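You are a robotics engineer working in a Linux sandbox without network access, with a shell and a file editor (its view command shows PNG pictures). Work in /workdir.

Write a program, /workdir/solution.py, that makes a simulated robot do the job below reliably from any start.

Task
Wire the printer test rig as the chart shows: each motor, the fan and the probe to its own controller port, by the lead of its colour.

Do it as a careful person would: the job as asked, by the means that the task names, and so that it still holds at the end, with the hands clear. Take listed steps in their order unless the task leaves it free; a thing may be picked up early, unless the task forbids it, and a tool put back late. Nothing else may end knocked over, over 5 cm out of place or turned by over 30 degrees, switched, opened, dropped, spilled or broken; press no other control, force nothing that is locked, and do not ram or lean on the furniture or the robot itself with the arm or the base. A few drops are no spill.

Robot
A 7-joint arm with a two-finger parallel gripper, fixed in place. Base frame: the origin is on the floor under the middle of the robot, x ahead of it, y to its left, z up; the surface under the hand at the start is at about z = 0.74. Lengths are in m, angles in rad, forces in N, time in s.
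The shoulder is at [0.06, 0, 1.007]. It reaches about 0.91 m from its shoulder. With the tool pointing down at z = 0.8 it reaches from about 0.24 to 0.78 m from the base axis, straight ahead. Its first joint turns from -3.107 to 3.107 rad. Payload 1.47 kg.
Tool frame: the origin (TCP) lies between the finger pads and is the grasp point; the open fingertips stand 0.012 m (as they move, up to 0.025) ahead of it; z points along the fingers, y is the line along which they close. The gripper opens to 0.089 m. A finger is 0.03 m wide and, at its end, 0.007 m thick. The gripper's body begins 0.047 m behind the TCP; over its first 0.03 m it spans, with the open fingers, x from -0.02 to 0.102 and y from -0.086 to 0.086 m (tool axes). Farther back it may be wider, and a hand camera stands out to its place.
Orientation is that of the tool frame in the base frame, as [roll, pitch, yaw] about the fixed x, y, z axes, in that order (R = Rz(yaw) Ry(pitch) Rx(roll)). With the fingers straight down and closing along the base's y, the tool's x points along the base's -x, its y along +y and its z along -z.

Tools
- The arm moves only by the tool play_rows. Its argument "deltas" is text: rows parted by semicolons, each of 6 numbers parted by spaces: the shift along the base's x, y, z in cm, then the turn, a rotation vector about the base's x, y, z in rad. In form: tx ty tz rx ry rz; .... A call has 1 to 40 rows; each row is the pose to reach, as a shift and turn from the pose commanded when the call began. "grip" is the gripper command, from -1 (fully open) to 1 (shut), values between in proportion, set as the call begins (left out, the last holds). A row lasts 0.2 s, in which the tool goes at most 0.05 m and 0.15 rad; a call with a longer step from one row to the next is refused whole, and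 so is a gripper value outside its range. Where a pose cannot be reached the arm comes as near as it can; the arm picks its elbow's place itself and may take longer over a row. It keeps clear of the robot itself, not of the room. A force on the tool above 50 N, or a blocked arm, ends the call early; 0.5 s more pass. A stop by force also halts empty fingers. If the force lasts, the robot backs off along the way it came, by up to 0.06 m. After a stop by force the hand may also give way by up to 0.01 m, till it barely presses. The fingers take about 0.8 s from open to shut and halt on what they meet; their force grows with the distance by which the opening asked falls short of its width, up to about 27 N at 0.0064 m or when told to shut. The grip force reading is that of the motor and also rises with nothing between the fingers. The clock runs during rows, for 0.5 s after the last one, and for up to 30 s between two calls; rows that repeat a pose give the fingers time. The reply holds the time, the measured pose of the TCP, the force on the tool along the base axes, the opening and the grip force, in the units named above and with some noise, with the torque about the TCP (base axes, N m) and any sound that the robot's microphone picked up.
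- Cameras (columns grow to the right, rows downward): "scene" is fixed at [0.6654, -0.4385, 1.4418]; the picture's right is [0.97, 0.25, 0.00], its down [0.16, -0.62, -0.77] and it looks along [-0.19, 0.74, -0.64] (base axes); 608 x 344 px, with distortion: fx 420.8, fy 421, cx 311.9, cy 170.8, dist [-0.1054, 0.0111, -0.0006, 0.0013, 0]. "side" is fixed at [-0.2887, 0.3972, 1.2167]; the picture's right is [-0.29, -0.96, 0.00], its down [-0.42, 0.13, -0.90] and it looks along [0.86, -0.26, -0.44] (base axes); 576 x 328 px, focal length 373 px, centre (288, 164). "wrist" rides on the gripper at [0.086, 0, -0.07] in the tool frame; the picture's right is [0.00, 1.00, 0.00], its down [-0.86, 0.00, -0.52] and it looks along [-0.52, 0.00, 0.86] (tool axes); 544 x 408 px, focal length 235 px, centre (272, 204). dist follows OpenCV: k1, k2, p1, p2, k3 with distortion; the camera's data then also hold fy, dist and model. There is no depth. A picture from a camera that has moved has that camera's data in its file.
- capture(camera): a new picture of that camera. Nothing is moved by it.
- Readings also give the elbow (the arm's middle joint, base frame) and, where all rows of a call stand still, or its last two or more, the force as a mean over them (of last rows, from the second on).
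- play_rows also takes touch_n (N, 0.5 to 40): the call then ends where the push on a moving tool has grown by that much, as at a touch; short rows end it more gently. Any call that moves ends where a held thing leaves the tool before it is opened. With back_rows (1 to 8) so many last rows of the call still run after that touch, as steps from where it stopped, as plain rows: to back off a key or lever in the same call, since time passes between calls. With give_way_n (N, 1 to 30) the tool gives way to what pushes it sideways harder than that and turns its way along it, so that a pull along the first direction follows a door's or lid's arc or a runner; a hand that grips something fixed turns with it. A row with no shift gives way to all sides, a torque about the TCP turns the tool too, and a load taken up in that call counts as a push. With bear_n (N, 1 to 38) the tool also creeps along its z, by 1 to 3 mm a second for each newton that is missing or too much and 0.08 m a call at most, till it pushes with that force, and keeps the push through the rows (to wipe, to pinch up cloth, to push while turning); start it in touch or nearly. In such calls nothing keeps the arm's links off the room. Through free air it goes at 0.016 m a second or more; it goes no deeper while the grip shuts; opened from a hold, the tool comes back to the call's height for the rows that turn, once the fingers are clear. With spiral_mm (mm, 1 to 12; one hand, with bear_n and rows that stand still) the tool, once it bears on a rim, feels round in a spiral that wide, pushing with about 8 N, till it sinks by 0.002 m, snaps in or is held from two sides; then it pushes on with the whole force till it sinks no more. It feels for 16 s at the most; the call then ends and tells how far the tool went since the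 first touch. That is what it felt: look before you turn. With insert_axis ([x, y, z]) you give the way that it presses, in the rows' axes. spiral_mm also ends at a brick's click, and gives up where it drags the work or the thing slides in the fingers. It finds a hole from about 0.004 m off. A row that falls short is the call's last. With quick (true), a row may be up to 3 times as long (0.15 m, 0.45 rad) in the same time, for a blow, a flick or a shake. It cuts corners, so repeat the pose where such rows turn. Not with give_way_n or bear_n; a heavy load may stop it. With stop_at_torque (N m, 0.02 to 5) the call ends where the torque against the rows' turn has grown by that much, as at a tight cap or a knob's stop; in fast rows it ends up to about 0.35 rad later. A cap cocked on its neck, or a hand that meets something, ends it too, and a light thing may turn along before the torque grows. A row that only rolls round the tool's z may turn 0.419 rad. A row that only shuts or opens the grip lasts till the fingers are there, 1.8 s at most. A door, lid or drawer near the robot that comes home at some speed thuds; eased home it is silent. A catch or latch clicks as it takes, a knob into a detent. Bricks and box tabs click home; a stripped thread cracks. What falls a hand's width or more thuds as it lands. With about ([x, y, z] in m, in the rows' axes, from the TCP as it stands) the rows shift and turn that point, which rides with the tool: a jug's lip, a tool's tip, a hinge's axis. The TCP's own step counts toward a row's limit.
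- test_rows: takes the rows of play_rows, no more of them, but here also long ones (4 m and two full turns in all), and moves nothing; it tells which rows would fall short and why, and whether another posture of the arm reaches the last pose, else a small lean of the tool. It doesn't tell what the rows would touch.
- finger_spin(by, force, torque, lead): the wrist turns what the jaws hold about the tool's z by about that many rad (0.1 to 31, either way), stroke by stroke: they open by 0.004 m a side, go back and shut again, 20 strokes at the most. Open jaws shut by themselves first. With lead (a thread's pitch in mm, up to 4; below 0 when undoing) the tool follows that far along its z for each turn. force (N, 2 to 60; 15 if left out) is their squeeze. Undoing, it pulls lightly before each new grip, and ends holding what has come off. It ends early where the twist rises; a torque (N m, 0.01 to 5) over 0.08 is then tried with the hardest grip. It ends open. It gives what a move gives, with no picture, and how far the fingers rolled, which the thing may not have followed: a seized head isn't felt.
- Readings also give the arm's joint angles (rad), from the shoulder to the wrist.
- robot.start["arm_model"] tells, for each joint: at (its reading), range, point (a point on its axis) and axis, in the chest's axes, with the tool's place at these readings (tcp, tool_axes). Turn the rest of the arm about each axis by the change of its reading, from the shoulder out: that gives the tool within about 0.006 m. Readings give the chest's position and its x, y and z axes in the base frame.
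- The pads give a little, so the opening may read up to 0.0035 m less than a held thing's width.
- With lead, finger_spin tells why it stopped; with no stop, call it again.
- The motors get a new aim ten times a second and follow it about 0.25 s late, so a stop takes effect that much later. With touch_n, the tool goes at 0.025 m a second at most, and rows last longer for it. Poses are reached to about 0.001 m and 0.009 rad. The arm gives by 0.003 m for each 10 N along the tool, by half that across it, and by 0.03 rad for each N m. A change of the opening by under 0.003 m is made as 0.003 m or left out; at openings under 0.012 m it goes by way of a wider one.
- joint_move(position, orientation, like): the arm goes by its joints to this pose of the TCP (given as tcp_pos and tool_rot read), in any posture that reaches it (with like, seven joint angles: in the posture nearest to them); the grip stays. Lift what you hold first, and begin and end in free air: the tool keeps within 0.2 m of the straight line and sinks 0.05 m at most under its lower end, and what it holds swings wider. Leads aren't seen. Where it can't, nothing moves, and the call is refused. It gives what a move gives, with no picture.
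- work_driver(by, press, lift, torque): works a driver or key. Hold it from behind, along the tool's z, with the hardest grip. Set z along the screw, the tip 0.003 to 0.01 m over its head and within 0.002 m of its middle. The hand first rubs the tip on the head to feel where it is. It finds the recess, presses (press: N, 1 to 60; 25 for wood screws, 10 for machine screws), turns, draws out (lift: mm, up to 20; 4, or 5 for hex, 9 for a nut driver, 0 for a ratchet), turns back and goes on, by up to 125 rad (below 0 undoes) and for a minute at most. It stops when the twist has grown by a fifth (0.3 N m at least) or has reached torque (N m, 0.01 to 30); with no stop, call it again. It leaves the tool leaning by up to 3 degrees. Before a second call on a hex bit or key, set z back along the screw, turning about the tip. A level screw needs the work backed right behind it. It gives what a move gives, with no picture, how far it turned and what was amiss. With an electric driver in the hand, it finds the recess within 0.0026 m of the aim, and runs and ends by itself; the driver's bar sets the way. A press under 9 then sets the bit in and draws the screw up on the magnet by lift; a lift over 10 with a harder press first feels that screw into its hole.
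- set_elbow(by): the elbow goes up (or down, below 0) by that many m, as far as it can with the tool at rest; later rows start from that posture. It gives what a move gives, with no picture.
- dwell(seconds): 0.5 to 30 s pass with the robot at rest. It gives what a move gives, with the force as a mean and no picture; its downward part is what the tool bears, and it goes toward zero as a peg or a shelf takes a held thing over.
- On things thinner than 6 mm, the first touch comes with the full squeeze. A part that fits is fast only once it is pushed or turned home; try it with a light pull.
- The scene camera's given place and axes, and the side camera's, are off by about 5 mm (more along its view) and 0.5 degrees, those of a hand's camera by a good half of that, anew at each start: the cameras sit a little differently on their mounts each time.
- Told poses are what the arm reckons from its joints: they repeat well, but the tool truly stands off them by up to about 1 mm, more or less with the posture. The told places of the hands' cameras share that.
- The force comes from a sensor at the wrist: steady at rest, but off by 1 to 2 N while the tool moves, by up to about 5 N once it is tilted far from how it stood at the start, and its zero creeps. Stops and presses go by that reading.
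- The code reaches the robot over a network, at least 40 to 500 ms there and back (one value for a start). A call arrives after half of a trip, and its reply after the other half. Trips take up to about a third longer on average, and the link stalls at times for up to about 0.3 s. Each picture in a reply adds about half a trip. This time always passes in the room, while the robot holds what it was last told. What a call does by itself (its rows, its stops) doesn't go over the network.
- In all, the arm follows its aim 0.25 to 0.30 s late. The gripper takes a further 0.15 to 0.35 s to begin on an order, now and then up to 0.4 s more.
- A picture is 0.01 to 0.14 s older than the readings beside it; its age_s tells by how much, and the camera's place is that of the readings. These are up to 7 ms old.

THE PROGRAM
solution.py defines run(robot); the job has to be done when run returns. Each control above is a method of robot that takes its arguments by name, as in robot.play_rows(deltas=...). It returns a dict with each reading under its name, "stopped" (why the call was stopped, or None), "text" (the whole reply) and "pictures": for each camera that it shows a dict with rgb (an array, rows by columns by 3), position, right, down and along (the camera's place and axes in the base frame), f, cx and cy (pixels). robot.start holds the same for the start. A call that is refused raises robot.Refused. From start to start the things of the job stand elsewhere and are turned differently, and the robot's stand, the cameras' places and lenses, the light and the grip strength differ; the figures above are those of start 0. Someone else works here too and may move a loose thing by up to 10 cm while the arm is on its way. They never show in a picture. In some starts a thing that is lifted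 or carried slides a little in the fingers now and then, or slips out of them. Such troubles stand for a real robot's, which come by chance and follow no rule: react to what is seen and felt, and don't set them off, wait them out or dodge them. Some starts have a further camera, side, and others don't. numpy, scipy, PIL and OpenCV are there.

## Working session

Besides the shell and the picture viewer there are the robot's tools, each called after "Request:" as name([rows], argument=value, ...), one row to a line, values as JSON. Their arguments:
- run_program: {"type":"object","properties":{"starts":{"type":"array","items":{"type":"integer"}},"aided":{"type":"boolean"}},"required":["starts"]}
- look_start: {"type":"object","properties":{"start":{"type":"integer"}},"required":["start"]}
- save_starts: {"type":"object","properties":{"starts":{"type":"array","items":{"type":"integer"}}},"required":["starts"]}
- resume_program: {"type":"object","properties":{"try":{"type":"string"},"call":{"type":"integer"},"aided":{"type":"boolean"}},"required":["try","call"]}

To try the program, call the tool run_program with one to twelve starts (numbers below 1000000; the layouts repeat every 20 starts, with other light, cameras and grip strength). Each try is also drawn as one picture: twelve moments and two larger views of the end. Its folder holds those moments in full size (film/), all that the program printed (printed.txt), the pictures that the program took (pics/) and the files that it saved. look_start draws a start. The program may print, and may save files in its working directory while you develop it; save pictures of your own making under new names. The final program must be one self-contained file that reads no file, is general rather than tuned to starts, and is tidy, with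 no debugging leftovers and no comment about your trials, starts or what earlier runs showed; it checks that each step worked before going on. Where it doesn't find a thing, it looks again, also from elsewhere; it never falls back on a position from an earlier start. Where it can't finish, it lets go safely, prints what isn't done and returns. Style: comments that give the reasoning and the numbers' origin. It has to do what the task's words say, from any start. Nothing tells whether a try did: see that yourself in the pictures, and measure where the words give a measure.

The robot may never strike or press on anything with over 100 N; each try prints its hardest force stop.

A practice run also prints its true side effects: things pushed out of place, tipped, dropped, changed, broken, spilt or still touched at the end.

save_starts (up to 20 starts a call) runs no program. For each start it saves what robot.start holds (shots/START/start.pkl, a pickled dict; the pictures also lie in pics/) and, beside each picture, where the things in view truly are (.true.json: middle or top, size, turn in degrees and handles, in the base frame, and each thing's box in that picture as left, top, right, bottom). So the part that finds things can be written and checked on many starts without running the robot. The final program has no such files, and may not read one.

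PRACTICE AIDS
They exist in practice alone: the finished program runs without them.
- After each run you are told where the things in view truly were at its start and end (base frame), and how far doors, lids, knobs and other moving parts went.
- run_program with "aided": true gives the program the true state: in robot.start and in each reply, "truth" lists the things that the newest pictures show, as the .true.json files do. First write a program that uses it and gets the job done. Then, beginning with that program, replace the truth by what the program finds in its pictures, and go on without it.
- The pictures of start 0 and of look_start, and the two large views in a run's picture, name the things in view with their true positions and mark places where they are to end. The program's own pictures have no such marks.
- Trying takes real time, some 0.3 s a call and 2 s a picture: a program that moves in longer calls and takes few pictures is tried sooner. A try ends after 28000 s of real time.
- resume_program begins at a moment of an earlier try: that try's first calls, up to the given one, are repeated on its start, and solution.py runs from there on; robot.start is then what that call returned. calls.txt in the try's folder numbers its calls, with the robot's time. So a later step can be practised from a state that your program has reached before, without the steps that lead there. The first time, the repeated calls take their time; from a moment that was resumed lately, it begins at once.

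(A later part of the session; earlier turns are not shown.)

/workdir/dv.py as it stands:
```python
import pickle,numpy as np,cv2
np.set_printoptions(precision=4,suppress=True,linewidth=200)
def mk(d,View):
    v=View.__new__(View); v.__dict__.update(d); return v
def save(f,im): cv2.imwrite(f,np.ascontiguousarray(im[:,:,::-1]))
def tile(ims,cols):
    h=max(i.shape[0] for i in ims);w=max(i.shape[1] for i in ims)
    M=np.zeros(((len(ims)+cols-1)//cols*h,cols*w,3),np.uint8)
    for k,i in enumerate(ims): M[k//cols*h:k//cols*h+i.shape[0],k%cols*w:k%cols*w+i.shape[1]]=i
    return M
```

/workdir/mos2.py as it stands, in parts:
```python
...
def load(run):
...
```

```bash
cd /workdir && cat src/c_view.py src/d_rig.py src/e_leads.py src/f_find.py; cat lg.py
```

```text
# ---------------------------------------------------------------------------- pictures

class View:
    """One picture and its camera. `fix` corrects the told place of the camera."""

    def __init__(self, picture, fix=None, mount=None, opening=None):
        self.rgb = np.ascontiguousarray(picture['rgb'])
        self.told = np.eye(4)
        axes = np.column_stack([picture['right'], picture['down'], picture['along']])
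        self.told[:3, :3] = Rotation.from_matrix(axes).as_matrix()
        self.told[:3, 3] = picture['position']
        self.focal = np.array([picture['f'], picture.get('fy') or picture['f']])
        # The told centre counts from the picture's corner, arrays from the first pixel's middle.
        self.centre = np.array([picture['cx'], picture['cy']]) - 0.5
        self.dist = picture.get('dist')
        self.fix = np.eye(4) if fix is None else fix
        self.tool = None if mount is None else self.told @ inverse(mount)
        self.opening = opening

    @property
    def pose(self):
        return self.told @ self.fix

    def project(self, points):
        """Pixel positions; points behind the camera land far outside the picture."""
        local = apply(inverse(self.pose), points)
        flat = np.clip(local[..., :2] / np.maximum(local[..., 2:], 1e-3), -20, 20)
        if self.dist is not None:
            # The radial terms suffice for a first fix; they hold out to about 45 degrees.
            square = np.minimum((flat ** 2).sum(-1, keepdims=True), 1.0)
            flat = flat * (1 + self.dist[0] * square + self.dist[1] * square ** 2)
        return self.centre + self.focal * flat

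    def hit(self, pixels, z):
        """Where the rays through these pixels meet the level z (for the wrist camera)."""
        flat = (np.asarray(pixels, float) - self.centre) / self.focal
        rays = np.concatenate([flat, np.ones_like(flat[..., :1])], -1) @ self.pose[:3, :3].T
        reach = (z - self.pose[2, 3]) / np.minimum(rays[..., 2:], -1e-3)
        return self.pose[:3, 3] + rays * reach

    def sample(self, image, points, outside=0.0):
        """An image of this view, read at a 2-D array of points in space."""
        pixels = self.project(points).astype(np.float32)
        return cv2.remap(image, pixels, None, cv2.INTER_LINEAR,
                         borderMode=cv2.BORDER_CONSTANT, borderValue=(outside,) * 4)

    def cover(self, solids, grow=0):
        """The mask of convex solids, each given by its corners."""
        mask = np.zeros(self.rgb.shape[:2], np.uint8)
        for solid in solids:
            hull = cv2.convexHull(np.round(16 * self.project(solid)).astype(np.int32))
            cv2.fillConvexPoly(mask, hull, 1, shift=4)
        if grow:
            mask = cv2.dilate(mask, np.ones((2 * grow + 1,) * 2, np.uint8))
        return mask > 0

    def gripper_mask(self):
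        """What the gripper hides: per side the finger, its carrier and its links; the body."""
        if self.tool is None:
            return np.zeros(self.rgb.shape[:2], bool)
        inner = self.opening / 2
        # The tips swing back along an arc as the fingers open, by 13 mm in all.
        tip = TIP_Z - 0.013 * (max(self.opening - 0.015, 0) / 0.074) ** 2
        outlines = ([(0, 0), (0.007, 0), (0, 0.05), (0.010, 0.05)],
                    [(0, 0.018), (0.012, 0.018), (0, 0.045), (0.015, 0.045)],
                    [(0, 0.043), (0.021, 0.043), (0, 0.085), (0.05, 0.085)])
        solids = [apply(self.tool, [(x, side * (inner + out), tip - back)
                                    for x in (-half, half) for out, back in outline])
                  for side in (1, -1) for outline, half in zip(outlines, (0.016, 0.016, 0.02))]
        mask = self.cover(solids, grow=2)
        mask[int(0.89 * len(mask)):] = True
        return mask


def grid(pose, xs, ys):
    """Points of a pose's x-y plane: columns go along x, rows along y."""
    x, y = np.meshgrid(xs, ys)
    return apply(pose, np.stack([x, y, np.zeros_like(x)], -1))


def spaced(half, step):
    count = int(round(half / step))
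    return np.arange(-count, count + 1) * step


# ---------------------------------------------------------------------------- the rig

MARK_STEP = 0.0003      # grain of the rectified patches; about half a pixel in a close-up


def paint(kind, socket, x, y):
    """The look of a socket, its 'front' label or its 'top' label; x runs right, y down."""
    colour, end = socket
    image = np.empty(x.shape + (3,), np.float32)
    image[:] = (65, 63, 64) if end == 'port' else (115, 112, 110)

    def box(width, height, down=0.0):
        return (abs(x) < width / 2) & (abs(y - down) < height / 2)

    if kind == 'hole':
        if colour in ROUND_HOLE:
            beyond = np.hypot(x, y) - ROUND_HOLE[colour] / 2
            rim, hole = beyond < 0.0008, beyond < 0
        else:
            rim, hole = box(0.0142, 0.0102), box(0.0126, 0.0086)
        image[rim], image[hole] = (135, 125, 115), (50, 38, 22)
        return image
    width, height = (0.026, 0.013) if kind == 'front' else (0.03 if end == 'port' else 0.04, 0.02)
    light = 0.85 if kind == 'front' else 1.0
    letters = len(CHART[colour][0])
    image[box(width, height)] = light * np.array((225, 222, 216))
    image[box(width, 0.28 * height, 0.36 * height)] = light * np.array(BAR[colour])
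    # A grey block stands for the lettering.
    lettering = box(min(0.8 * width, 0.4 * height * letters), 0.38 * height, -0.15 * height)
    image[lettering] = light * 165
    return image


class Mark:
    """A socket or a label: where it is on the rig, and a template of it."""

    def __init__(self, kind, socket):
        self.kind, self.socket = kind, socket
        y = socket_y(socket)
        if kind == 'top':
            self.pose = frame(TOP_LABEL_X, y, RIG_TOP, yaw=-np.pi / 2, roll=np.pi)
            half = (0.0165 if socket[1] == 'port' else 0.0225, 0.0125)
        else:
            z = SOCKET_Z if kind == 'hole' else FRONT_LABEL_Z
            self.pose = frame(0, y, z, yaw=-np.pi / 2, roll=-np.pi / 2)
            half = (0.0155, 0.0075) if kind == 'front' else (0.010, 0.007)
        self.xs, self.ys = spaced(half[0], MARK_STEP), spaced(half[1], MARK_STEP)
        x, y = np.meshgrid(self.xs, self.ys)
        shifts = np.array([-1, 0, 1]) * MARK_STEP / 3
        smooth = np.mean([paint(kind, socket, x + i, y + j) for i in shifts for j in shifts], 0)
        self.template = cv2.GaussianBlur(smooth, (0, 0), 1.7)

    def find(self, view, hidden, rig, margin):
        """The pixel at which the view shows this mark, or None."""
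        pose = rig @ self.pose
        if view.sample(hidden, grid(pose, self.xs[::4], self.ys[::4]), 1.0).max() > 0.5:
            return None
        points = grid(pose, spaced(self.xs[-1] + margin, MARK_STEP),
                      spaced(self.ys[-1] + margin, MARK_STEP))
        patch = view.sample(view.rgb.astype(np.float32), points)
        score = cv2.matchTemplate(patch, self.template, cv2.TM_CCOEFF_NORMED)
        row, column = np.unravel_index(score.argmax(), score.shape)
        inside = 0 < row < score.shape[0] - 1 and 0 < column < score.shape[1] - 1
        if not inside or score[row, column] < 0.8:      # true matches reach 0.85 to 0.98
            return None
        shift = [(index + summit(*line[index - 1:index + 2]) - len(line) // 2) * MARK_STEP
                 for index, line in ((column, score[row]), (row, score[:, column]))]
        return view.project(apply(pose, shift + [0.0]))


def summit(before, middle, after):
    """The top of the parabola through three neighbouring values, from the middle one."""
    return 0.5 * (before - after) / min(before - 2 * middle + after, -1e-9)


MARKS = [Mark(kind, socket) for kind in ('hole', 'front', 'top') for socket in SOCKETS]


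def find_marks(view, rig, margin):
    hidden = view.gripper_mask().astype(np.float32)
    found = [(mark, mark.find(view, hidden, rig, margin)) for mark in MARKS]
    return [(mark, pixel) for mark, pixel in found if pixel is not None]


def spot_controller(view):
    """Search a picture for the controller's row of six top labels: (score, rig frame)."""
    step, half = 0.003, 0.6

    def features(image):
        red, green, blue = np.moveaxis(image.astype(np.float32), -1, 0)
        return np.dstack([(red + green + blue) / 3, 2 * (red - green), 2 * (green - blue)])

    x, y = np.meshgrid(spaced(0.1065, step / 3), spaced(0.0135, step / 3))
    strip = np.zeros(x.shape + (3,), np.float32)
    nearest = np.argmin([abs(x + line[1]) for line in CHART.values()], 0)
    for index, (colour, line) in enumerate(CHART.items()):
        strip[nearest == index] = paint('top', (colour, 'port'), x + line[1], y)[nearest == index]
    strip = features(cv2.GaussianBlur(strip, (0, 0), 2.0)[1::3, 1::3])
    # Search round the place that the camera looks at, kept within the arm's ring of work.
    level = BENCH_Z + RIG_TOP
    aim = view.hit(view.centre, level)
    bearing = np.arctan2(aim[1], aim[0])
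    middle = frame(z=level, yaw=bearing) @ frame(0.6)
    image = features(cv2.GaussianBlur(view.rgb, (0, 0), 0.6))
    ticks = spaced(half, step)
    best = (-1.0, None)
    for turn in np.radians(np.arange(-90, 91, 3)):      # the sockets face the robot's side
        plane = middle @ frame(yaw=turn - np.pi / 2, roll=np.pi)
        top = view.sample(image, grid(plane, ticks, ticks))
        score = cv2.matchTemplate(top, strip, cv2.TM_CCOEFF_NORMED)
        row, column = np.unravel_index(score.argmax(), score.shape)
        if score[row, column] > best[0]:
            spot = apply(plane, (ticks[column + strip.shape[1] // 2],
                                 ticks[row + strip.shape[0] // 2], 0))
            best = (score[row, column],
                    frame(spot[0], spot[1], BENCH_Z, bearing + turn) @ frame(-TOP_LABEL_X))
    return best


def adjust(views, rig, fix, margin):
    """Fit the rig's pose and the wrist camera's true mounting to the marks in all views."""
    sightings = []
    for view in views:
        view.fix = fix
        found = find_marks(view, rig, margin)
        if found:
            sightings.append((view, np.array([mark.pose[:3, 3] for mark, _ in found]),
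                              np.array([pixel for _, pixel in found])))
    count = sum(len(pixels) for _, _, pixels in sightings)
    if count < 5:
        raise Trouble('too few labels of the rig in sight')

    def misses(x):
        errors = []
        for view, points, pixels in sightings:
            view.fix = frame(*x[4:])
            errors.append((view.project(apply(frame(*x[:4]), points)) - pixels).ravel())
        # What is told (bench height, mounting to 3 mm and 0.3 degrees) holds the rest in place.
        return np.concatenate(errors + [[(x[2] - BENCH_Z) / 0.005], x[4:7] / 0.003, x[7:] / 0.005])

    start = np.r_[rig[:3, 3], yaw_of(rig), fix[:3, 3],
                  Rotation.from_matrix(fix[:3, :3]).as_euler('xyz')[::-1]]
    x = least_squares(misses, start, loss='soft_l1', f_scale=0.5, x_scale=0.001).x
    miss = np.median(abs(misses(x)[:2 * count]))
    return frame(*x[:4]), frame(*x[4:]), count, miss


# ---------------------------------------------------------------------------- the leads

# Plug frame: origin in the middle of the body's front, x toward the nose, z up.
# Per lead: the body's length, width and height, the nose's length and width, and the length
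# and the root radius of the sleeve that guards the cable.
Shape = namedtuple('Shape', 'length width height nose nose_width sleeve sleeve_radius')
SHAPE = dict.fromkeys(CHART, Shape(0.027, 0.015, 0.012, 0.012, 0.012, 0.011, 0.0036))
SHAPE['black'] = Shape(0.026, 0.012, 0.012, 0.010, 0.0055, 0.011, 0.0036)
SHAPE['white'] = Shape(0.026, 0.012, 0.012, 0.014, 0.0035, 0.011, 0.0036)
CABLE_RADIUS = 0.002
OCTAGON = np.array([(0, np.cos(k * np.pi / 4), np.sin(k * np.pi / 4)) for k in range(8)])


def ramp(value, low, high):
    """0 at low and 1 at high, which may lie either way round."""
    return np.clip((value - low) / (high - low), 0, 1)


def disc(width):
    return cv2.getStructuringElement(cv2.MORPH_ELLIPSE, (width, width))


def lead_colours(view, rig):
    """For each lead, how much each pixel is of its colour (0 to 1); also 'wood'.

    Colours are taken as log ratios to the bench's own, which cancels light and colour cast.
    Each ramp straddles the half-way point between the wood's cluster and the lead's.
    """
    image = cv2.GaussianBlur(view.rgb.astype(np.float32), (0, 0), 0.6) + 8
    bench = view.cover([apply(rig, corners((-0.3, -0.005), (-0.45, 0.45), (0,)))])
    bench &= ~view.gripper_mask()
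    wood = np.median(image[bench] if bench.sum() > 5000 else image[:200].reshape(-1, 3), 0)
    red, light, blue = np.moveaxis(np.log(image / wood), -1, 0)
    reddish, bluish = red - light, blue - light
    plain = ramp(abs(reddish + 0.15), 0.45, 0.25) * ramp(bluish, 0.75, 0.6)
    grey = plain * ramp(bluish, 0.17, 0.35)
    shares = {'red': ramp(reddish, 0.2, 0.45),
              'green': ramp(reddish, -0.35, -0.65) * ramp(bluish, 0.5, 0.3),
              'blue': ramp(bluish, 0.58, 0.82),
              'yellow': ramp(bluish, -0.18, -0.38) * ramp(abs(reddish + 0.05), 0.35, 0.2)}
    # Where a strong colour blends into the wood, the pixels look white or black.
    apart = 1 - cv2.dilate(np.max([shares[name] for name in ('red', 'green', 'blue')], 0), disc(7))
    # From afar the black cable is only a line that is darker than what lies beside it.
    line = ramp(cv2.morphologyEx(red, cv2.MORPH_BLACKHAT, disc(9)), 0.22, 0.47)
    shares['white'] = apart * grey * ramp(light, -0.4, -0.2)
    shares['black'] = apart * np.max([grey * ramp(light, -0.25, -0.45), plain * ramp(light, -0.8, -1.15),
                                      line * ramp(light, -0.15, -0.3)], 0)
    shares['wood'] = (ramp(abs(bluish), 0.33, 0.23) * ramp(abs(reddish), 0.33, 0.23)
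                      * ramp(light, -1.2, -0.9) * (1 - shares['black']))
    return shares


def ring(x, radius):
    return OCTAGON * radius + (x, 0, 0)


def body_solid(shape, swell=0.0):
    wide, high = shape.width / 2 + swell, shape.height / 2 + swell
    return corners((-shape.length - swell, swell), (-wide, wide), (-high, high))


def plug_solids(shape, swell=0.0):
    """What has the lead's colour, as convex pieces: the body, the sleeve, 8 mm of cable."""
    root, end = -shape.length, -shape.length - shape.sleeve
    thin = CABLE_RADIUS + swell
    return [body_solid(shape, swell),
            np.vstack([ring(root, shape.sleeve_radius + swell), ring(end, thin + 0.0006)]),
            np.vstack([ring(end, thin), ring(end - 0.008, thin)])]


class Outline:
    """Scores poses of a plug by how much of its colour their outline takes in."""
    FINE = 3        # outlines are drawn on pixels this many times finer

    def __init__(self, view, evidence, around):
        self.view = view
        box = view.project(around + corners(*[(-0.04, 0.04)] * 2, (-0.012, 0.012)))
        size = np.array(evidence.shape[::-1])
        self.corner = np.clip(np.floor(box.min(0)), 0, size - 2).astype(int)
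        far = np.clip(np.ceil(box.max(0)), self.corner + 2, size).astype(int)
        crop = evidence[self.corner[1]:far[1], self.corner[0]:far[0]].astype(np.float32)
        self.evidence = cv2.resize(crop, None, fx=self.FINE, fy=self.FINE)
        # Sums are given in mm2 at the plug, so that near and far views can be compared.
        depth = apply(inverse(view.pose), around)[2]
        self.unit = (1000 * depth / view.focal[0] / self.FINE) ** 2

    def mask(self, pose, solids):
        mask = np.zeros(self.evidence.shape, np.uint8)
        for solid in solids:
            fine = (self.view.project(apply(pose, solid)) - self.corner + 0.5) * self.FINE - 0.5
            hull = cv2.convexHull(np.round(16 * np.clip(fine, -9999, 9999)).astype(np.int32))
            cv2.fillConvexPoly(mask, hull, 1, shift=4)
        return mask

    def score(self, pose, solids):
        mask = self.mask(pose, solids)
        return self.unit * cv2.mean(self.evidence, mask)[0] * cv2.countNonZero(mask)


def climb(score, start, steps, rounds=4):
    """Pattern search: try each coordinate's step both ways, and halve the steps when stuck."""
    best, steps = np.array(start, float), np.array(steps, float)
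    top = score(best)
    for _ in range(rounds):
        for _ in range(12):
            before = top
            for shift in np.vstack([np.diag(steps), -np.diag(steps)])[np.tile(steps > 0, 2)]:
                value = score(best + shift)
                if value > top:
                    best, top = best + shift, value
            if top == before:
                break
        steps /= 2
    return best, top




def rig_solids():
    """The controller and the six devices with what stands on them, in the rig frame."""
    solids = [corners((0, 0.11), (-0.109, 0.109), (0, RIG_TOP))]
    for _, _, y in CHART.values():
        solids.append(corners((0, 0.085), (y - 0.027, y + 0.027), (0, RIG_TOP)))
        solids.append(corners((0.03, 0.085), (y - 0.023, y + 0.023), (RIG_TOP, 0.105)))
    return solids


class Sight:
    """A view with its pixels sorted by lead; what the gripper or the rig covers is left out."""

    def __init__(self, view, rig):
        self.view, self.rig = view, rig
        self.colours = lead_colours(view, rig)
        self.open = ~view.gripper_mask()
        # The gaps between the boxes lie in deep shadow, so the row counts as one block.
        row = corners((0, 0.11), (-0.338, 0.338), (0, RIG_TOP))
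        self.clear = self.open & ~view.cover([apply(rig, solid) for solid in rig_solids() + [row]], 1)

    def remoteness(self, points):
        """The camera's distance from a 2-D array of points, plus 1 m where it cannot see them."""
        hidden = self.view.sample(1 - self.clear.astype(np.float32), points, 1.0)
        return np.linalg.norm(points - self.view.pose[:3, 3], axis=-1) + hidden

    def evidence(self, colour, where):
        """+1 for the lead's colour, -1 for bare wood, a little less than 0 for anything else."""
        own = self.colours[colour]
        return ((own - np.maximum(self.colours['wood'], 0.2) * (1 - own)) * where).astype(np.float32)

    def thick_spots(self, evidence):
        """Places before the rig where the colour is wider than two cables side by side."""
        step = 0.001
        points = grid(raised(self.rig, 0.006) @ frame(-0.16), spaced(0.17, step), spaced(0.42, step))
        level = cv2.filter2D(self.view.sample(evidence, points), -1, disc(13) / disc(13).sum())
        level = cv2.GaussianBlur(level, (0, 0), 3)
        peaks = (level > 0.3) & (level >= cv2.dilate(level, np.ones((15, 15), np.uint8)))
        return sorted(zip(level[peaks], points[peaks]), key=lambda spot: -spot[0])[:8]


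def tally(sights, names, masks):
    """The share of pixels of the named colours within one mask per sight."""
    masks = [mask & sight.clear for sight, mask in zip(sights, masks)]
    count = sum(mask.sum() for mask in masks)
    return sum(sight.colours[name][mask].sum() for sight, mask in zip(sights, masks)
               for name in names) / max(count, 20)


# fill: how much of the body shows the lead's colour; free: whether bare wood shows round it.
Plug = namedtuple('Plug', 'colour pose fill free')


def body_middle(plug):
    return apply(plug.pose, (-SHAPE[plug.colour].length / 2, 0, 0))


def fit_plug(sights, evidences, colour, spot):
    """The plug that lies with its body's middle near a spot, or None if that is no plug."""
    shape = SHAPE[colour]
    best_two = np.argsort([sight.remoteness(spot[None, None])[0, 0] for sight in sights])[:2]
    outlines = [Outline(sights[index].view, evidences[index], spot) for index in best_two]
    sights = [sights[index] for index in best_two]

    def pose_of(x):
        return frame(spot[0] + x[0], spot[1] + x[1], spot[2], x[2]) @ frame(shape.length / 2)

    def score(x):
        # Colours bleed or shrink at their edges; a free swell keeps that from shifting the fit.
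        pose, solids = pose_of(x), plug_solids(shape, np.clip(x[3], -0.001, 0.0015))
        return sum(outline.score(pose, solids) for outline in outlines)

    start = max(((0, 0, turn, 0) for turn in np.arange(12) * np.pi / 12), key=score)
    best, _ = climb(score, start, (0.003, 0.003, 0.15, 0), 2)
    # The body looks the same from both ends; only the sleeve and the cable tell them apart.
    best, _ = max((climb(score, best + (0, 0, flip, 0), (0.002, 0.002, 0.08, 0), 2) for flip in (0, np.pi)),
                  key=lambda fit: fit[1])
    pose = pose_of(climb(score, best, (0.001, 0.001, 0.04, 0.0006), 3)[0])

    def masks(solids):
        return [sight.view.cover([apply(pose, solid) for solid in solids]) for sight in sights]

    core = masks([body_solid(shape, -0.0015)])
    halo = [far & ~near for far, near in zip(masks([body_solid(shape, 0.007)]), masks(plug_solids(shape, 0.002)))]
    fill = tally(sights, [colour], core)
    # A plug is of its own colour but for a cable across it, and wood shows round it.
    wood, own = tally(sights, ['wood'], halo), tally(sights, [colour], halo)
    if fill > 0.5 and tally(sights, ['wood'], core) < 0.15 and wood > 0.15 and own < 0.5:
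        return Plug(colour, pose, fill, wood > 0.3 and own < 0.25)
    return None


def find_plugs(sights, colour, known=(), near=None):
    """The loose plugs of a lead, clearest first; those at the known poses are left out."""
    solids = [apply(pose, solid) for pose in known for solid in plug_solids(SHAPE[colour], 0.002)]
    evidences = [sight.evidence(colour, sight.clear & ~sight.view.cover(solids)) for sight in sights]
    spots = sorted((spot for sight, evidence in zip(sights, evidences)
                    for spot in sight.thick_spots(evidence)), key=lambda spot: -spot[0])
    tried, plugs = [], []
    for _, spot in spots:
        if any(np.linalg.norm(spot - other) < 0.013 for other in tried):
            continue
        if near is not None and np.linalg.norm(spot - near) > 0.03:
            continue
        plug = fit_plug(sights, evidences, colour, spot)
        tried.append(spot)
        if plug and all(np.linalg.norm(body_middle(plug) - body_middle(other)) > 0.011 for other in plugs):
            tried.append(body_middle(plug))
            plugs.append(plug)
    return sorted(plugs, key=lambda plug: -plug.fill - 0.3 * plug.free)


def seat_fill(sights, colour, seat):
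    """How much of a seated plug's rear end shows the lead's colour, in the two best views."""
    rear = apply(seat, corners((-0.034, -0.02), (-0.003, 0.003), (-0.002, 0.003)))
    sights = sorted(sights, key=lambda sight: sight.remoteness(rear.mean(0)[None, None])[0, 0])[:2]
    return tally(sights, [colour], [sight.view.cover([rear]) for sight in sights])
import sys,re
for run in sys.argv[1:]:
    out=[]
    for l in open(run+'/log.txt'):
        l=l.strip(); w=l.split()
        if l.startswith('SURVEY'): out.append(' | '+w[1])
        elif l.startswith('LAY'): out.append(' '+w[1][:3]+('~' if w[2]=='end' else '>' if w[2]=='drag' else ''))
        elif l.startswith('WIRE'): out.append(' '+w[1][0])
        elif l.startswith('TROUBLE'): out.append(' !'+' '.join(w[1:]).replace('the ','')[:32])
        elif l.startswith('push False'): out.append('?')
        elif l.startswith(('DONE','NOT','Trouble','Traceback','solution.')) or 'Error' in l or 'Refused' in l: out.append(' '+l[:90])
    print(run[-7:],''.join(out))
```

```bash
cd /workdir && python3 lg.py runs/013* && grep -h SURVEY runs/013*/log.txt | awk '{print}' | grep -v ' 0\.[0-9]' | head -20; grep -n -i "stop" runs/013_start41/calls.txt | head; ls runs/013_start41
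```

```text
start41  | 0 whi !a plug does not lie free | 1 blu d p | 2 bla p d | 3 red !a plug does not lie free | 4 yel d !fingers did not get plug alone | 5 gre p d !fingers landed on something 0.00 | 6 gre~ d | 7 red d p !fingers landed on something 0.00 | 8 red~ p | 9 yel d p | 10 whi !a plug does not lie free | 11 whi d !a plug does not lie free | 12 whi~ p? | 13 DONE 12 1703.2
start43  | 0 yel p d | 1 blu p d | 2 bla d p | 3 red d p | 4 gre !fingers did not get cable alone | 5 whi !a plug does not lie free | 6 whi d p !fingers landed on something 0.01 | 7 whi~ p?? !plug does not click home | 8 gre !it has slipped out of fingers 0. | 9 gre> !fingers did not get cable alone | 10 gre> !fingers did not get cable alone | 11 gre d p | 12 Traceback (most recent call last):
start46  | 0 blu !a plug does not lie free | 1 red d p | 2 gre d p | 3 yel p d | 4 bla d p | 5 whi !fingers did not get cable alone | 6 blu p d !fingers landed on something 0.01 | 7 blu~ d | 8 whi !fingers did not get cable alone | 9 whi> | 10 whi d p | 11 DONE 12 1382.6
start48  | 0 red !a plug does not lie free | 1 whi p d | 2 blu d p | 3 bla p d?? !plug does not click home | 4 bla~ d | 5 gre p d | 6 red d p? | 7 yel p d | 8 DONE 12 1332.9
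start50  | 0 red d p | 1 blu p d | 2 whi d p | 3 yel !a plug does not lie free | 4 bla d p | 5 gre d p | 6 yel p d | 7 DONE 12 1178.3
start62  | 0 yel !fingers did not get cable alone | 1 whi d p | 2 blu p d | 3 gre d p | 4 red d p !fingers landed on something 0.00 | 5 red~ p | 6 yel d p | 7 bla> !fingers did not get cable alone | 8 bla> !fingers did not get cable alone | 9 bla> !fingers did not get cable alone | 10 bla> !fingers did not get cable alone | 11 bla> !fingers did not get cable alone | 12 bla> | 13 bla d p?? !plug does not click home | 14 Traceback (most recent call last):
start67  | 0 bla !a plug does not lie free | 1 red p d | 2 yel p !a plug does not lie free | 3 yel~ d | 4 bla !a plug does not lie free | 5 gre> | 6 gre p d | 7 bla d? !a plug does not lie free | 8 bla~ p | 9 blu !a plug does not lie free | 10 blu> | 11 whi d p !lead is caught: stopped in row 1 | 12 whi~ p | 13 blu p d | 14 DONE 12 1671.3
start69  | 0 whi d p | 1 red p d | 2 gre d p | 3 blu p d !no posture carries plug to its s | 4 blu~ d !fingers did not get plug alone | 5 yel d? p | 6 blu~ !fingers did not get cable alone | 7 blu~ d !fingers did not get plug alone | 8 blu~ d? | 9 bla d p !fingers landed on something 0.01 | 10 bla~ p? | 11 DONE 12 1595.9
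SURVEY 13 1703 *0.9 *0.9 *0.9 *0.9 *0.9 *0.9 *1.0 *0.9 *0.9 *0.9 *0.9 *0.9
SURVEY 12 1433 *0.9 *0.9 *0.9 *0.8 *1.0 *0.9 *1.0 *1.0 *0.9 *0.8 1.0 *1.0
SURVEY 11 1383 *1.0 *0.9 *1.0 *0.9 *1.0 *1.0 *1.0 *1.0 *0.9 *0.9 *1.0 *1.0
SURVEY 8 1333 *0.8 *0.9 *0.9 *0.9 *0.9 *0.9 *1.0 *1.0 *0.9 *0.9 *1.0 *0.9
SURVEY 7 1178 *0.9 *0.9 *0.9 *0.9 *1.0 *0.9 *1.0 *1.0 *0.9 *0.8 *1.0 *1.0
SURVEY 14 1671 *0.9 *0.9 *0.9 *0.9 *0.9 *0.9 *1.0 *1.0 *0.9 *0.9 *1.0 *0.9
SURVEY 11 1596 *0.9 *0.9 *0.9 *0.9 *0.9 *0.9 *1.0 *0.9 *0.9 *0.9 *1.0 *1.0
cal.pkl
calls.txt
film
film.png
log.txt
notes.pkl
pics
printed.txt
solution.py
```

```bash
cd /workdir && grep -A16 "SURVEY 7 " runs/013_start43/log.txt | cut -c1-400; echo; grep -A22 "SURVEY 13 " runs/013_start62/log.txt | cut -c1-400; echo; grep -A16 "SURVEY 3 " runs/013_start48/log.txt | cut -c1-400; cat runs/013_start43/printed.txt | head; head -5 runs/013_start43/calls.txt
```

```text
SURVEY 7 950 *0.9 *0.9 0.0 0.0 *1.0 *0.9 *1.0 *1.0 *0.8 *0.8 0.0 *1.0
  costs {'gre': 0.54, 'whi': 0.03}
LAY white end 6 [-0.149 -0.24 ] 26 -> [-0.145 -0.1  ] 0 0.089
  cable 0.0007 0.0036 [-0.1 -0.7  1.9]
  laid 0.0036
  plugs [(array([-0.089, -0.101]), 33, True, False)]
WIRE port
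  grip False -0.0002 0.012
  touch -13.0 -> -8.9  it sank and bears again, or is held from two sides; the commanded pose i
  push False -8.9:-1,-0,0 -8.9:-8,1,3 -8.9:-14,1,6 -8.8:-20,3,7 -9.0:-23,2,6 -8.9:-28,3,7 -8.8:-30,2,5 -8.4:-32,1,4 -7.7:-34,1,3 -6.3:-33,0,2 -4.8:-34,1,2 -3.0:-33,-0,1 -1.4:-34,0,1 0.4:-34,0,1 2.1:-34,-0,-1 3.8:-33,-0,-0 5.5:-34,1,1
  push False -4.0:-0,-0,0 -3.5:-5,1,2 -3.0:-8,-0,2 -0.0:-9,0,3 0.8:-12,0,4 3.6:-12,-0,3 7.6:-10,-0,2
TROUBLE the plug does not click home
SURVEY 8 1115 *0.9 *0.9 0.0 0.0 *1.0 *0.9 *1.0 *1.0 *0.9 *0.8 1.0 *1.0
  costs {'gre': 0.52}
LAY green bend 100 [-0.244  0.168] 16 -> [-0.305  0.135] 0 0.223
  cable 0.0046 0.0004 [-0.3 -0.6  1.3]
TROUBLE it has slipped out of the fingers 0.0

SURVEY 13 1303 *0.9 *0.9 *0.9 *0.9 *1.0 *0.9 *1.0 *1.0 0.0 0.0 *1.0 *0.9
  costs {'bla': 0.42}
LAY black bend 94 [-0.236 -0.327] 23 -> [-0.27  -0.175] 0 0.223
  cable 0.0016 0.0036 [-0.3 -0.5  1. ]
  laid 0.0033
  plugs [(array([-0.105, -0.129]), -10, True, False), (array([-0.089, -0.223]), 4, True, False)]
WIRE device
  grip False 0.0006 0.0119
  touch -9.0 -> -4.8  it sank and bears again, or is held from two sides; the commanded pose i
  push True -4.8:0,-0,0 -4.8:-6,3,4 -4.7:-13,5,7 -4.8:-15,3,5 -4.2:-16,4,5 -0.6:-15,1,3
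  plugs [(array([-0.102, -0.122]), 10, True, False)]
WIRE port
  grip True 0.0048 0.0119
  touch -7.7 -> -6.0  it sank and bears again, or is held from two sides; the commanded pose i
  push False -6.0:1,0,1 -6.0:-6,2,3 -6.0:-13,4,6 -6.0:-17,4,6 -5.8:-21,4,6 -5.8:-27,6,6 -5.6:-30,6,6 -5.6:-31,4,5 -4.9:-33,4,4 -4.2:-34,3,3 -2.9:-34,1,1 -1.1:-34,2,2 0.4:-34,0,1 2.0:-34,0,-0 2.5:-36,1,1 2.4:-41,3,3
  push False -3.7:0,-3,2 -3.7:-7,-0,3 -3.6:-10,0,3 -2.8:-12,-1,2 -0.8:-15,-0,2 2.4:-14,-0,2 4.5:-15,0,2
TROUBLE the plug does not click home
SURVEY 14 1512 *0.9 *0.9 *0.9 *0.9 *1.0 *0.9 *1.0 *1.0 0.9 *0.9 *1.0 *0.9
Traceback (most recent call last):
  File "solution.py", line 1312, in run
    j.measure_rig(); print('rig',j.rig[:3,3],yaw_of(j.rig)); pickle.dump((j.rig,j.fix,j.mount),open('cal.pkl','wb')); j.wire_all()
                                                                                                                      ~~~~~~~~~~^^
  File "solution.py", line 1289, in wire_all

SURVEY 3 467 0.0 0.0 0.0 0.0 *0.9 *0.9 0.0 0.0 0.0 0.0 *0.9 *1.0
  costs {'red': 0.48, 'gre': 0.48, 'yel': 0.54, 'bla': 0.41}
LAY black bend 101 [-0.26  -0.375] 9 -> [-0.285 -0.115] 0 0.223
  cable 0.0008 0.0037 [-0.3  0.5 -0.3]
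  laid 0.0031
  plugs [(array([-0.101, -0.076]), -10, True, False), (array([-0.097, -0.177]), 2, True, False)]
WIRE port
  grip False 0.0004 0.0121
  touch -10.1 -> -0.6  it sank and bears again, or is held from two sides; the commanded pose i
  push True -0.6:-1,0,-0
  plugs [(array([-0.094, -0.184]), -13, True, False)]
WIRE device
  grip False -0.0 0.0121
  touch -8.1 -> -4.1  it sank and bears again, or is held from two sides; the commanded pose i
  push False -4.1:-1,0,1 -4.2:-6,2,3 -4.2:-12,4,5 -4.1:-17,6,5 -4.2:-20,5,5 -4.5:-23,4,4 -4.5:-27,4,4 -3.8:-31,5,6 -3.7:-31,3,3 -2.7:-33,3,3 -1.8:-33,2,2 -0.5:-34,2,1 1.8:-34,1,0 1.9:-36,2,1 1.9:-40,3,3 2.0:-40,2,1 2.0:-43,2,3
  push False -1.3:0,-3,0 -1.2:-4,-1,1 -1.4:-8,0,2 -0.9:-12,1,1 -0.3:-14,1,1 1.9:-16,1,1 4.5:-16,1,1
TROUBLE the plug does not click home
1 1.2 s play_rows
2 3.8 s test_rows
3 5.8 s play_rows
4 5.9 s capture
5 8.4 s test_rows
```

```bash
cd /workdir && grep -h "push" runs/013*/log.txt | cut -c1-260
```

```text
  push True -1.3:0,-0,-0
  push True -5.1:-1,0,-0 -5.1:-7,1,3 -5.0:-14,3,6 -5.0:-19,3,7 -4.8:-23,2,6 -1.0:-20,1,2
  push True -4.1:-12,0,-8 -4.2:-21,2,-1 -4.1:-28,4,2 -3.6:-30,3,3 -3.5:-35,4,3 -0.5:-30,2,0 -0.5:-34,2,2 1.0:-36,3,2
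  push True -4.8:-14,-4,-2 -4.5:-20,-1,1 -0.6:-17,-2,-1
  push True -4.3:-0,-0,-1 -4.3:-9,0,3 -3.7:-15,1,6 -3.7:-21,1,7 0.2:-16,-0,2
  push True -2.6:-7,-5,3 -2.6:-10,-4,3 -2.5:-18,-5,6 0.1:-15,-3,1 0.8:-21,-3,4
  push True -0.0:-0,-0,1
  push True -6.6:-5,0,-11 -6.5:-13,0,-5 -6.5:-21,2,-0 -6.2:-28,3,3 -6.0:-32,3,4 2.2:-16,-0,-5
  push True -4.1:-1,0,1 -4.1:-8,3,2 -4.1:-13,5,4 -4.1:-18,5,4 -4.1:-23,5,3 0.6:-17,1,0
  push True -7.1:-1,0,0 -7.2:-7,2,2 -7.1:-13,3,4 -7.1:-20,5,5 -4.0:-18,3,2 -2.5:-19,2,1
  push True -4.5:-1,1,0 -4.5:-7,4,3 -4.5:-13,6,6 -4.5:-17,7,6 -4.5:-20,6,5 -4.4:-24,5,6 -1.5:-23,4,3
  push False -8.2:-1,-0,-0 -8.2:-7,2,3 -8.2:-13,3,5 -8.1:-19,4,6 -8.2:-24,4,7 -8.1:-27,4,6 -8.0:-30,4,6 -7.8:-33,4,6 -7.6:-35,4,5 -7.1:-36,3,3 -6.2:-36,3,2 -5.0:-37,2,1 1.5:-24,-2,-4 2.2:-29,-1,-3 4.0:-33,2,-0 3.9:-37,2,1 4.0:-41,3,3
  push True -3.1:-0,-1,-0 -2.7:-5,0,1 -2.6:-8,0,2 -2.5:-14,1,3 -2.5:-19,3,5 -2.3:-24,3,6 -0.0:-25,2,4
  push True -1.5:-0,-0,0
  push True -7.6:1,0,0 -7.6:-7,3,3 -7.6:-13,4,4 -7.5:-18,5,4 -3.6:-15,2,2
  push True -0.9:-0,-1,1
  push True 0.8:-1,0,0
  push True -2.8:0,-0,1 -2.8:-6,2,3 -2.7:-12,3,4 -2.1:-15,3,3 -0.9:-18,3,3
  push True -4.5:-3,-9,-1 -4.4:-10,-4,3 -4.4:-18,-1,5 -3.7:-24,0,5 -3.5:-28,2,4 0.1:-25,-1,1
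  push True -4.1:-7,-5,3 -4.0:-10,-6,3 -4.1:-15,-4,5 -1.3:-14,-3,2
  push True -6.6:-0,-1,1 -6.6:-7,-0,4 -6.6:-13,-0,5 -5.2:-16,-1,7 -5.2:-19,-0,6 -1.4:-17,0,2
  push True -5.2:-1,0,-0 -5.3:-7,4,2 -5.3:-12,5,3 -5.2:-16,5,3 -5.2:-20,4,3 -5.2:-24,5,2 -0.0:-19,1,-0
  push False -8.9:-1,-0,0 -8.9:-8,1,3 -8.9:-14,1,6 -8.8:-20,3,7 -9.0:-23,2,6 -8.9:-28,3,7 -8.8:-30,2,5 -8.4:-32,1,4 -7.7:-34,1,3 -6.3:-33,0,2 -4.8:-34,1,2 -3.0:-33,-0,1 -1.4:-34,0,1 0.4:-34,0,1 2.1:-34,-0,-1 3.8:-33,-0,-0 5.5:-34,1,1
  push False -4.0:-0,-0,0 -3.5:-5,1,2 -3.0:-8,-0,2 -0.0:-9,0,3 0.8:-12,0,4 3.6:-12,-0,3 7.6:-10,-0,2
  push True -3.4:0,-1,-0 -3.4:-7,-2,3 -3.4:-14,-4,6 -3.3:-18,-4,5 0.4:-14,-1,0
  push True -2.1:-2,0,-1 -2.1:-9,-0,3 -2.1:-16,-2,6 -2.0:-21,-1,7 1.8:-17,-1,0 2.7:-21,-1,1
  push True -4.4:-1,1,0 -4.4:-9,-2,3 -4.4:-15,-3,6 -2.1:-15,-3,4 0.2:-15,-2,3
  push True -4.5:1,0,-1 -4.5:-5,-0,3 -4.5:-13,-0,6 -0.5:-9,0,3
  push True -2.2:-1,0,0 -2.2:-9,-2,3 -2.1:-14,-2,4 0.4:-13,-1,1 2.7:-15,-1,2
  push True 0.4:-1,1,0 0.4:-9,0,3 0.4:-17,0,7 0.5:-22,-0,7 0.8:-27,1,7 4.4:-25,1,3
  push True -4.8:0,0,-1 -4.7:-10,1,4 -4.2:-15,1,6 -1.5:-15,1,2 -0.6:-18,1,4
  push True -9.1:-1,-0,0 -9.2:-11,2,3 -7.7:-14,2,3 -4.6:-12,1,1
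  push True -4.1:-1,0,-0 -4.1:-11,4,2 -4.2:-17,6,3 -4.0:-24,6,3 -3.7:-29,7,4 -2.0:-30,5,2
  push True -0.9:-0,-0,0
  push True -4.8:-1,-0,-0 -4.8:-8,-0,3 -4.4:-15,0,6 -4.2:-20,1,6 -1.1:-17,1,3 0.8:-20,1,3
  push True -3.2:-11,6,3 -3.2:-16,4,5 -2.0:-21,2,6 1.9:-16,3,1
  push True -7.4:-1,0,0 -7.4:-10,4,2 -7.4:-15,6,3 -7.3:-21,7,3 -7.0:-25,6,4 -4.3:-24,4,2
  push True -2.8:-1,-0,0
  push True -6.0:-1,-0,0 -6.1:-7,1,3 -6.1:-13,1,4 -6.0:-18,2,7 -6.1:-22,2,7 -6.0:-26,2,6 -2.5:-22,1,2 -0.9:-26,1,3
  push True -2.2:-1,0,-1 -2.2:-6,2,2 -2.2:-10,3,3 -0.6:-13,3,3
  push True -5.2:-1,0,1 -5.2:-8,1,3 -5.2:-16,2,6 -2.2:-15,1,3 -0.8:-18,1,3
  push True -5.9:-0,-1,0 -5.9:-7,1,3 -5.9:-13,3,5 -5.8:-18,2,5 -5.8:-24,3,4 -5.0:-29,4,5 -4.0:-30,3,2 1.0:-22,0,-3 4.1:-23,0,-3
  push True -0.6:-1,0,-0
  push False -4.1:-1,0,1 -4.2:-6,2,3 -4.2:-12,4,5 -4.1:-17,6,5 -4.2:-20,5,5 -4.5:-23,4,4 -4.5:-27,4,4 -3.8:-31,5,6 -3.7:-31,3,3 -2.7:-33,3,3 -1.8:-33,2,2 -0.5:-34,2,1 1.8:-34,1,0 1.9:-36,2,1 1.9:-40,3,3 2.0:-40,2,1 2.0:-43,2,3
  push False -1.3:0,-3,0 -1.2:-4,-1,1 -1.4:-8,0,2 -0.9:-12,1,1 -0.3:-14,1,1 1.9:-16,1,1 4.5:-16,1,1
  push True -5.5:-16,7,2 -5.4:-21,7,2 -5.4:-24,6,2 -5.0:-27,6,2 -1.2:-23,2,-1
  push True -1.4:-1,1,-0 -1.4:-7,1,3 -0.9:-15,0,6
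  push True -5.6:0,-0,0 -5.6:-6,-2,3 -5.5:-12,-2,6 -2.6:-12,-1,3 -0.5:-13,-1,2
  push True -5.6:-0,1,0 -5.5:-7,-1,3 -5.5:-13,-1,6 -4.7:-16,-1,6 -4.6:-21,-2,6 -0.7:-18,-0,2
  push False -5.1:-1,1,1 -5.1:-6,0,4 -5.2:-13,-0,5 -5.2:-18,-0,6 -5.0:-23,-0,7 -4.2:-25,-0,6 -4.1:-29,-0,5 -2.8:-31,-0,4 -0.1:-28,0,1 0.0:-35,-0,4 0.1:-37,0,3 0.1:-39,-0,5 0.1:-37,-0,3 -0.1:-38,-2,4 -0.0:-40,-0,6 0.1:-39,-1,4 0.1:-40,-1,6 0.1:-39,-2,4 0.1:-40,
  push True -6.9:0,-1,0 -4.2:-1,-0,1 -4.2:-6,-0,2 -4.1:-11,-0,3 -4.2:-16,-0,5 -3.1:-19,-0,5 -2.6:-26,-0,6
  push True -5.7:-14,3,2 -1.8:-11,2,-0
  push True -7.0:-0,1,0 -7.1:-6,2,3 -7.1:-11,3,3 -7.0:-15,3,4 -5.2:-17,3,4
  push True -4.5:-0,-0,1 -4.5:-9,-2,4 -1.9:-10,-1,4 -0.5:-12,-1,4
  push True -5.0:-0,0,0 -4.9:-7,0,4 -3.3:-11,0,5 -0.6:-12,0,4
  push True -2.9:-1,-0,-0 -2.8:-9,2,3 -2.8:-15,1,6 -2.7:-21,1,6 -0.6:-21,2,4
  push True -3.5:0,0,-0 -3.5:-7,-0,3 -1.6:-10,-0,4 0.2:-13,-0,4
  push True -0.5:-1,0,0
  push True -4.8:-8,1,-9 -4.8:-14,4,-4 -4.8:-22,6,-0 -4.6:-30,6,2 -1.1:-25,4,-1
  push True -5.7:0,-1,0 -5.6:-9,2,3 -5.6:-14,4,4 -5.7:-22,5,5 -5.2:-27,5,5 -4.7:-33,6,4 -4.5:-35,6,4 -4.4:-36,5,3 -1.5:-32,3,-0 -0.8:-34,3,1 -0.8:-36,4,1 0.1:-35,2,0
  push True -1.2:-13,5,-3
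  push True -0.0:-0,-1,1 -0.0:-7,-1,3 -0.0:-15,-2,5 0.1:-21,-2,8 0.4:-27,-3,8 3.9:-23,-1,4
  push True -2.5:-5,2,-8 -2.4:-15,2,-1 -2.4:-23,2,3 1.3:-22,2,1
  push True -6.8:-0,-0,1 -6.8:-7,1,4 -4.6:-9,1,4 -2.6:-10,1,3
  push True -8.8:-10,7,-2 -7.1:-13,7,0 -4.8:-13,6,0
  push True -1.3:-1,0,-1
  push True -6.4:-0,-1,-0 -6.3:-7,2,3 -6.3:-12,4,5 -5.5:-16,4,5 -5.2:-20,4,5 -2.6:-18,2,2 -1.1:-21,4,4
  push True -5.4:0,0,1 -5.4:-6,2,3 -5.3:-14,4,6 -5.3:-17,4,6 -3.0:-17,2,4 -0.3:-18,2,4
  push True -3.6:-1,1,0 -3.6:-7,2,3 -3.5:-14,2,6 -3.5:-17,1,4 0.2:-16,1,3
  push True -4.0:-1,-0,-0 -4.0:-8,1,3 -3.9:-16,1,6 -4.1:-18,0,4 -4.0:-24,1,5 -2.3:-26,2,3 -0.0:-27,2,3 0.2:-32,2,4 4.1:-28,1,0
  push True -2.6:-1,-0,0 -2.7:-7,2,2 -2.6:-13,3,5 -2.5:-17,4,5 -0.3:-19,4,4 1.6:-20,3,3
  push True -5.9:-8,12,-2 -5.9:-15,9,1 -4.7:-20,7,3 -0.8:-19,6,2
  push True -6.3:-1,1,0 -6.5:-7,2,3 -6.3:-14,3,6 -6.3:-16,3,4 -6.1:-20,2,4 -3.2:-19,1,1 0.2:-17,1,-0
  push True -1.0:-0,-1,-0
  push True -7.4:-1,-0,0 -7.5:-7,2,3 -7.4:-14,4,6 -7.4:-17,4,6 -4.9:-17,3,3 -2.3:-17,2,2
  push True -4.8:0,-0,0 -4.8:-6,3,4 -4.7:-13,5,7 -4.8:-15,3,5 -4.2:-16,4,5 -0.6:-15,1,3
  push False -6.0:1,0,1 -6.0:-6,2,3 -6.0:-13,4,6 -6.0:-17,4,6 -5.8:-21,4,6 -5.8:-27,6,6 -5.6:-30,6,6 -5.6:-31,4,5 -4.9:-33,4,4 -4.2:-34,3,3 -2.9:-34,1,1 -1.1:-34,2,2 0.4:-34,0,1 2.0:-34,0,-0 2.5:-36,1,1 2.4:-41,3,3
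  push False -3.7:0,-3,2 -3.7:-7,-0,3 -3.6:-10,0,3 -2.8:-12,-1,2 -0.8:-15,-0,2 2.4:-14,-0,2 4.5:-15,0,2
  push True -4.6:-12,0,0 -4.6:-16,0,2 -0.9:-15,0,0
  push True -4.5:-1,1,0 -4.4:-7,0,4 -3.8:-14,0,7 0.3:-11,-1,3
  push True -6.0:-12,11,-1 -6.0:-15,9,1 -3.3:-17,9,1 -1.2:-18,7,1
  push True -5.6:-1,1,0 -5.6:-8,4,2 -5.6:-12,4,4 -4.4:-15,4,3 -4.3:-20,5,4 -0.2:-14,1,-0
  push True -4.4:0,0,1 -4.3:-7,3,3 -4.3:-12,2,5 -4.3:-19,4,6 -1.6:-17,2,3 0.6:-19,3,2
  push True -5.7:-0,0,0 -5.6:-8,1,3 -5.6:-15,0,6 -3.9:-17,1,5 -3.8:-22,2,5 0.1:-20,1,3
  push False -3.9:-1,0,0 -4.0:-8,5,3 -4.0:-14,6,5 -3.9:-17,4,5 -3.8:-20,5,4 -3.7:-26,6,6 -3.2:-23,1,2 -3.2:-23,1,3 -3.1:-26,-0,3 -3.1:-25,-0,3 -3.1:-26,-2,2 -3.1:-26,-2,2 -3.1:-27,-3,2 -3.0:-27,-3,2 -3.1:-25,-7,0 -3.0:-26,-5,1 -3.0:-28,-6,1 -2.9:-29,-5,1 -2.9:
  push True -1.9:0,-0,-0 -1.4:-3,0,-0 -1.2:-6,0,1 -0.8:-10,2,2 -0.7:-14,2,2 -0.3:-19,2,4 0.2:-22,2,4 0.3:-27,5,6 0.3:-31,4,5 0.3:-34,5,5 0.4:-36,3,5 0.4:-38,3,4 0.4:-39,3,3 0.4:-41,3,3 0.4:-43,4,3
  push True -1.4:-0,0,1
  push True -2.0:-0,-0,-0 -2.0:-8,3,5 -1.9:-13,4,6 -0.2:-14,3,5
  push True -9.3:-1,-0,0 -9.2:-8,2,3 -9.2:-12,2,4 -9.2:-18,3,5 -8.8:-22,4,7 -8.8:-25,4,5 -8.6:-30,4,5 -7.2:-31,3,4 -6.7:-32,3,2 -5.0:-31,2,1 1.9:-19,-3,-6 5.2:-22,-1,-3
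  push True -3.2:-1,0,-1 -3.1:-8,2,3 -3.0:-13,2,3 -3.2:-19,3,6 -0.6:-18,2,4
  push True -4.8:-1,-0,1 -4.8:-7,1,4 -4.8:-15,1,7 -2.1:-13,-0,4 0.3:-15,-0,4
  push True -5.6:-10,13,-2 -5.5:-17,10,1 -5.5:-22,8,4 -4.6:-25,8,3 -0.5:-23,6,1
  push True -5.6:-6,-0,-0 -5.6:-13,-1,3 -5.6:-20,-1,6 -4.3:-25,-1,5 -2.8:-26,-1,3 1.9:-21,-1,0
  push True -5.5:-0,-0,-1 -5.5:-8,-3,2 -5.5:-14,-5,5 -2.1:-11,-3,2
  push True -0.8:-1,-0,-0
  push True -5.6:-5,4,-2 -5.5:-14,0,2 -3.8:-15,-0,1 -0.7:-17,-1,2
  push True -6.6:-0,-0,1 -6.5:-7,-1,3 -6.5:-14,-3,5 -6.4:-21,-4,7 -3.3:-17,-2,2 -1.4:-19,-2,3
  push True 0.6:-1,0,-1
  push False -7.0:-1,1,0 -7.1:-8,0,4 -7.0:-16,-0,7 -7.3:-21,-0,7 -7.0:-25,-0,6 -6.3:-31,-0,8 -5.6:-30,-1,5 -4.0:-31,-0,3 -3.0:-31,-0,1 4.7:-21,-0,-3
  push True -6.5:0,-0,0 -4.1:-1,-0,0 -3.9:-6,0,1 -3.0:-10,0,2 -0.7:-12,-1,2 1.9:-13,-1,3
  push True -2.0:-1,-0,-0
  push False -4.5:-6,3,-5 -4.5:-12,0,-2 -4.5:-19,-3,2 -4.4:-26,-5,3 -3.8:-30,-5,3 -3.5:-32,-5,4 -3.0:-33,-3,3 -0.7:-32,-3,1 -0.1:-33,-2,1 5.7:-27,-0,-1
  push True -5.7:0,0,0 -3.8:-2,0,1 -3.7:-7,-1,2 -3.0:-10,-0,1 -2.4:-15,-1,3 -2.2:-21,-3,4 -2.3:-24,-4,5 -2.2:-30,-5,5 -2.1:-33,-5,5 -2.1:-36,-6,5 -1.8:-37,-4,4 -1.8:-38,-3,4 -1.7:-41,-4,5 -1.5:-42,-2,4
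  push True -3.5:-7,4,-2 -3.5:-16,3,3 -0.6:-16,1,1
  push False -5.1:0,1,0 -5.0:-7,-1,3 -5.1:-14,-3,5 -5.1:-21,-4,6 -5.1:-27,-4,7 -4.9:-30,-4,6 -4.0:-33,-3,4 -2.6:-33,-2,2 -1.7:-33,-1,1 4.5:-24,1,-3
  push True -6.2:-0,-0,0 -4.8:-3,-0,0 -4.6:-10,-1,2 -3.7:-15,-1,3 -3.1:-19,-2,3 -0.3:-18,-2,2
```

```bash
cd /workdir && cat notes.py; cat > nf.py <<'E'
import sys,pickle,cv2,numpy as np
rows=[]
for run in sys.argv[1:]:
    N=pickle.load(open('runs/%s_start%s/notes.pkl'%tuple(run.split('s')),'rb'))
    for i,n in enumerate(N):
        if n['what']=='short':
            ims=[N[i-1],n]+([N[i+1]] if i+1<len(N) and N[i+1]['what']=='failed' else [])
            r=[]
            for m in ims:
                im=m['view']['rgb'][170:370,172:372]
                im=cv2.resize(im,None,fx=2,fy=2,interpolation=cv2.INTER_CUBIC)
                cv2.putText(im,run+' '+m['what'],(5,20),0,0.6,(255,255,0),2); r.append(im)
            while len(r)<3: r.append(np.zeros_like(r[0]))
            rows.append(np.hstack(r))
cv2.imwrite('v/a.png',np.vstack(rows)[:,:,::-1])
E
python3 nf.py 013s43 013s62 013s48
```

```text
from dv import *
from core import *
import sys
N=pickle.load(open(sys.argv[1]+'/notes.pkl','rb'))
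ims=[]
sel=sys.argv[2].split(',') if len(sys.argv)>2 else None
for i,n in enumerate(N):
    if sel and str(i) not in sel and n['socket'][0] not in sel: continue
    v=mk(n['view'],View); k=2
    big=cv2.resize(v.rgb,None,fx=k,fy=k,interpolation=cv2.INTER_CUBIC)
    P=v.tool@inverse(n['hold'])
    for s in plug_solids(SHAPE[n['socket'][0]])[:1]:
        h=cv2.convexHull(np.round(16*((v.project(apply(P,s))+.5)*k-.5)).astype(np.int32)); cv2.polylines(big,[h],True,(0,255,255),1,cv2.LINE_AA,4)
    im=big[k*150:k*310,k*207:k*337].copy(); cv2.putText(im,'%d %s %s'%(i,n['what'],n['socket'][1]),(3,14),0,.5,(255,255,255)); ims.append(im)
save('v/a.png',tile(ims[:18],6))
```

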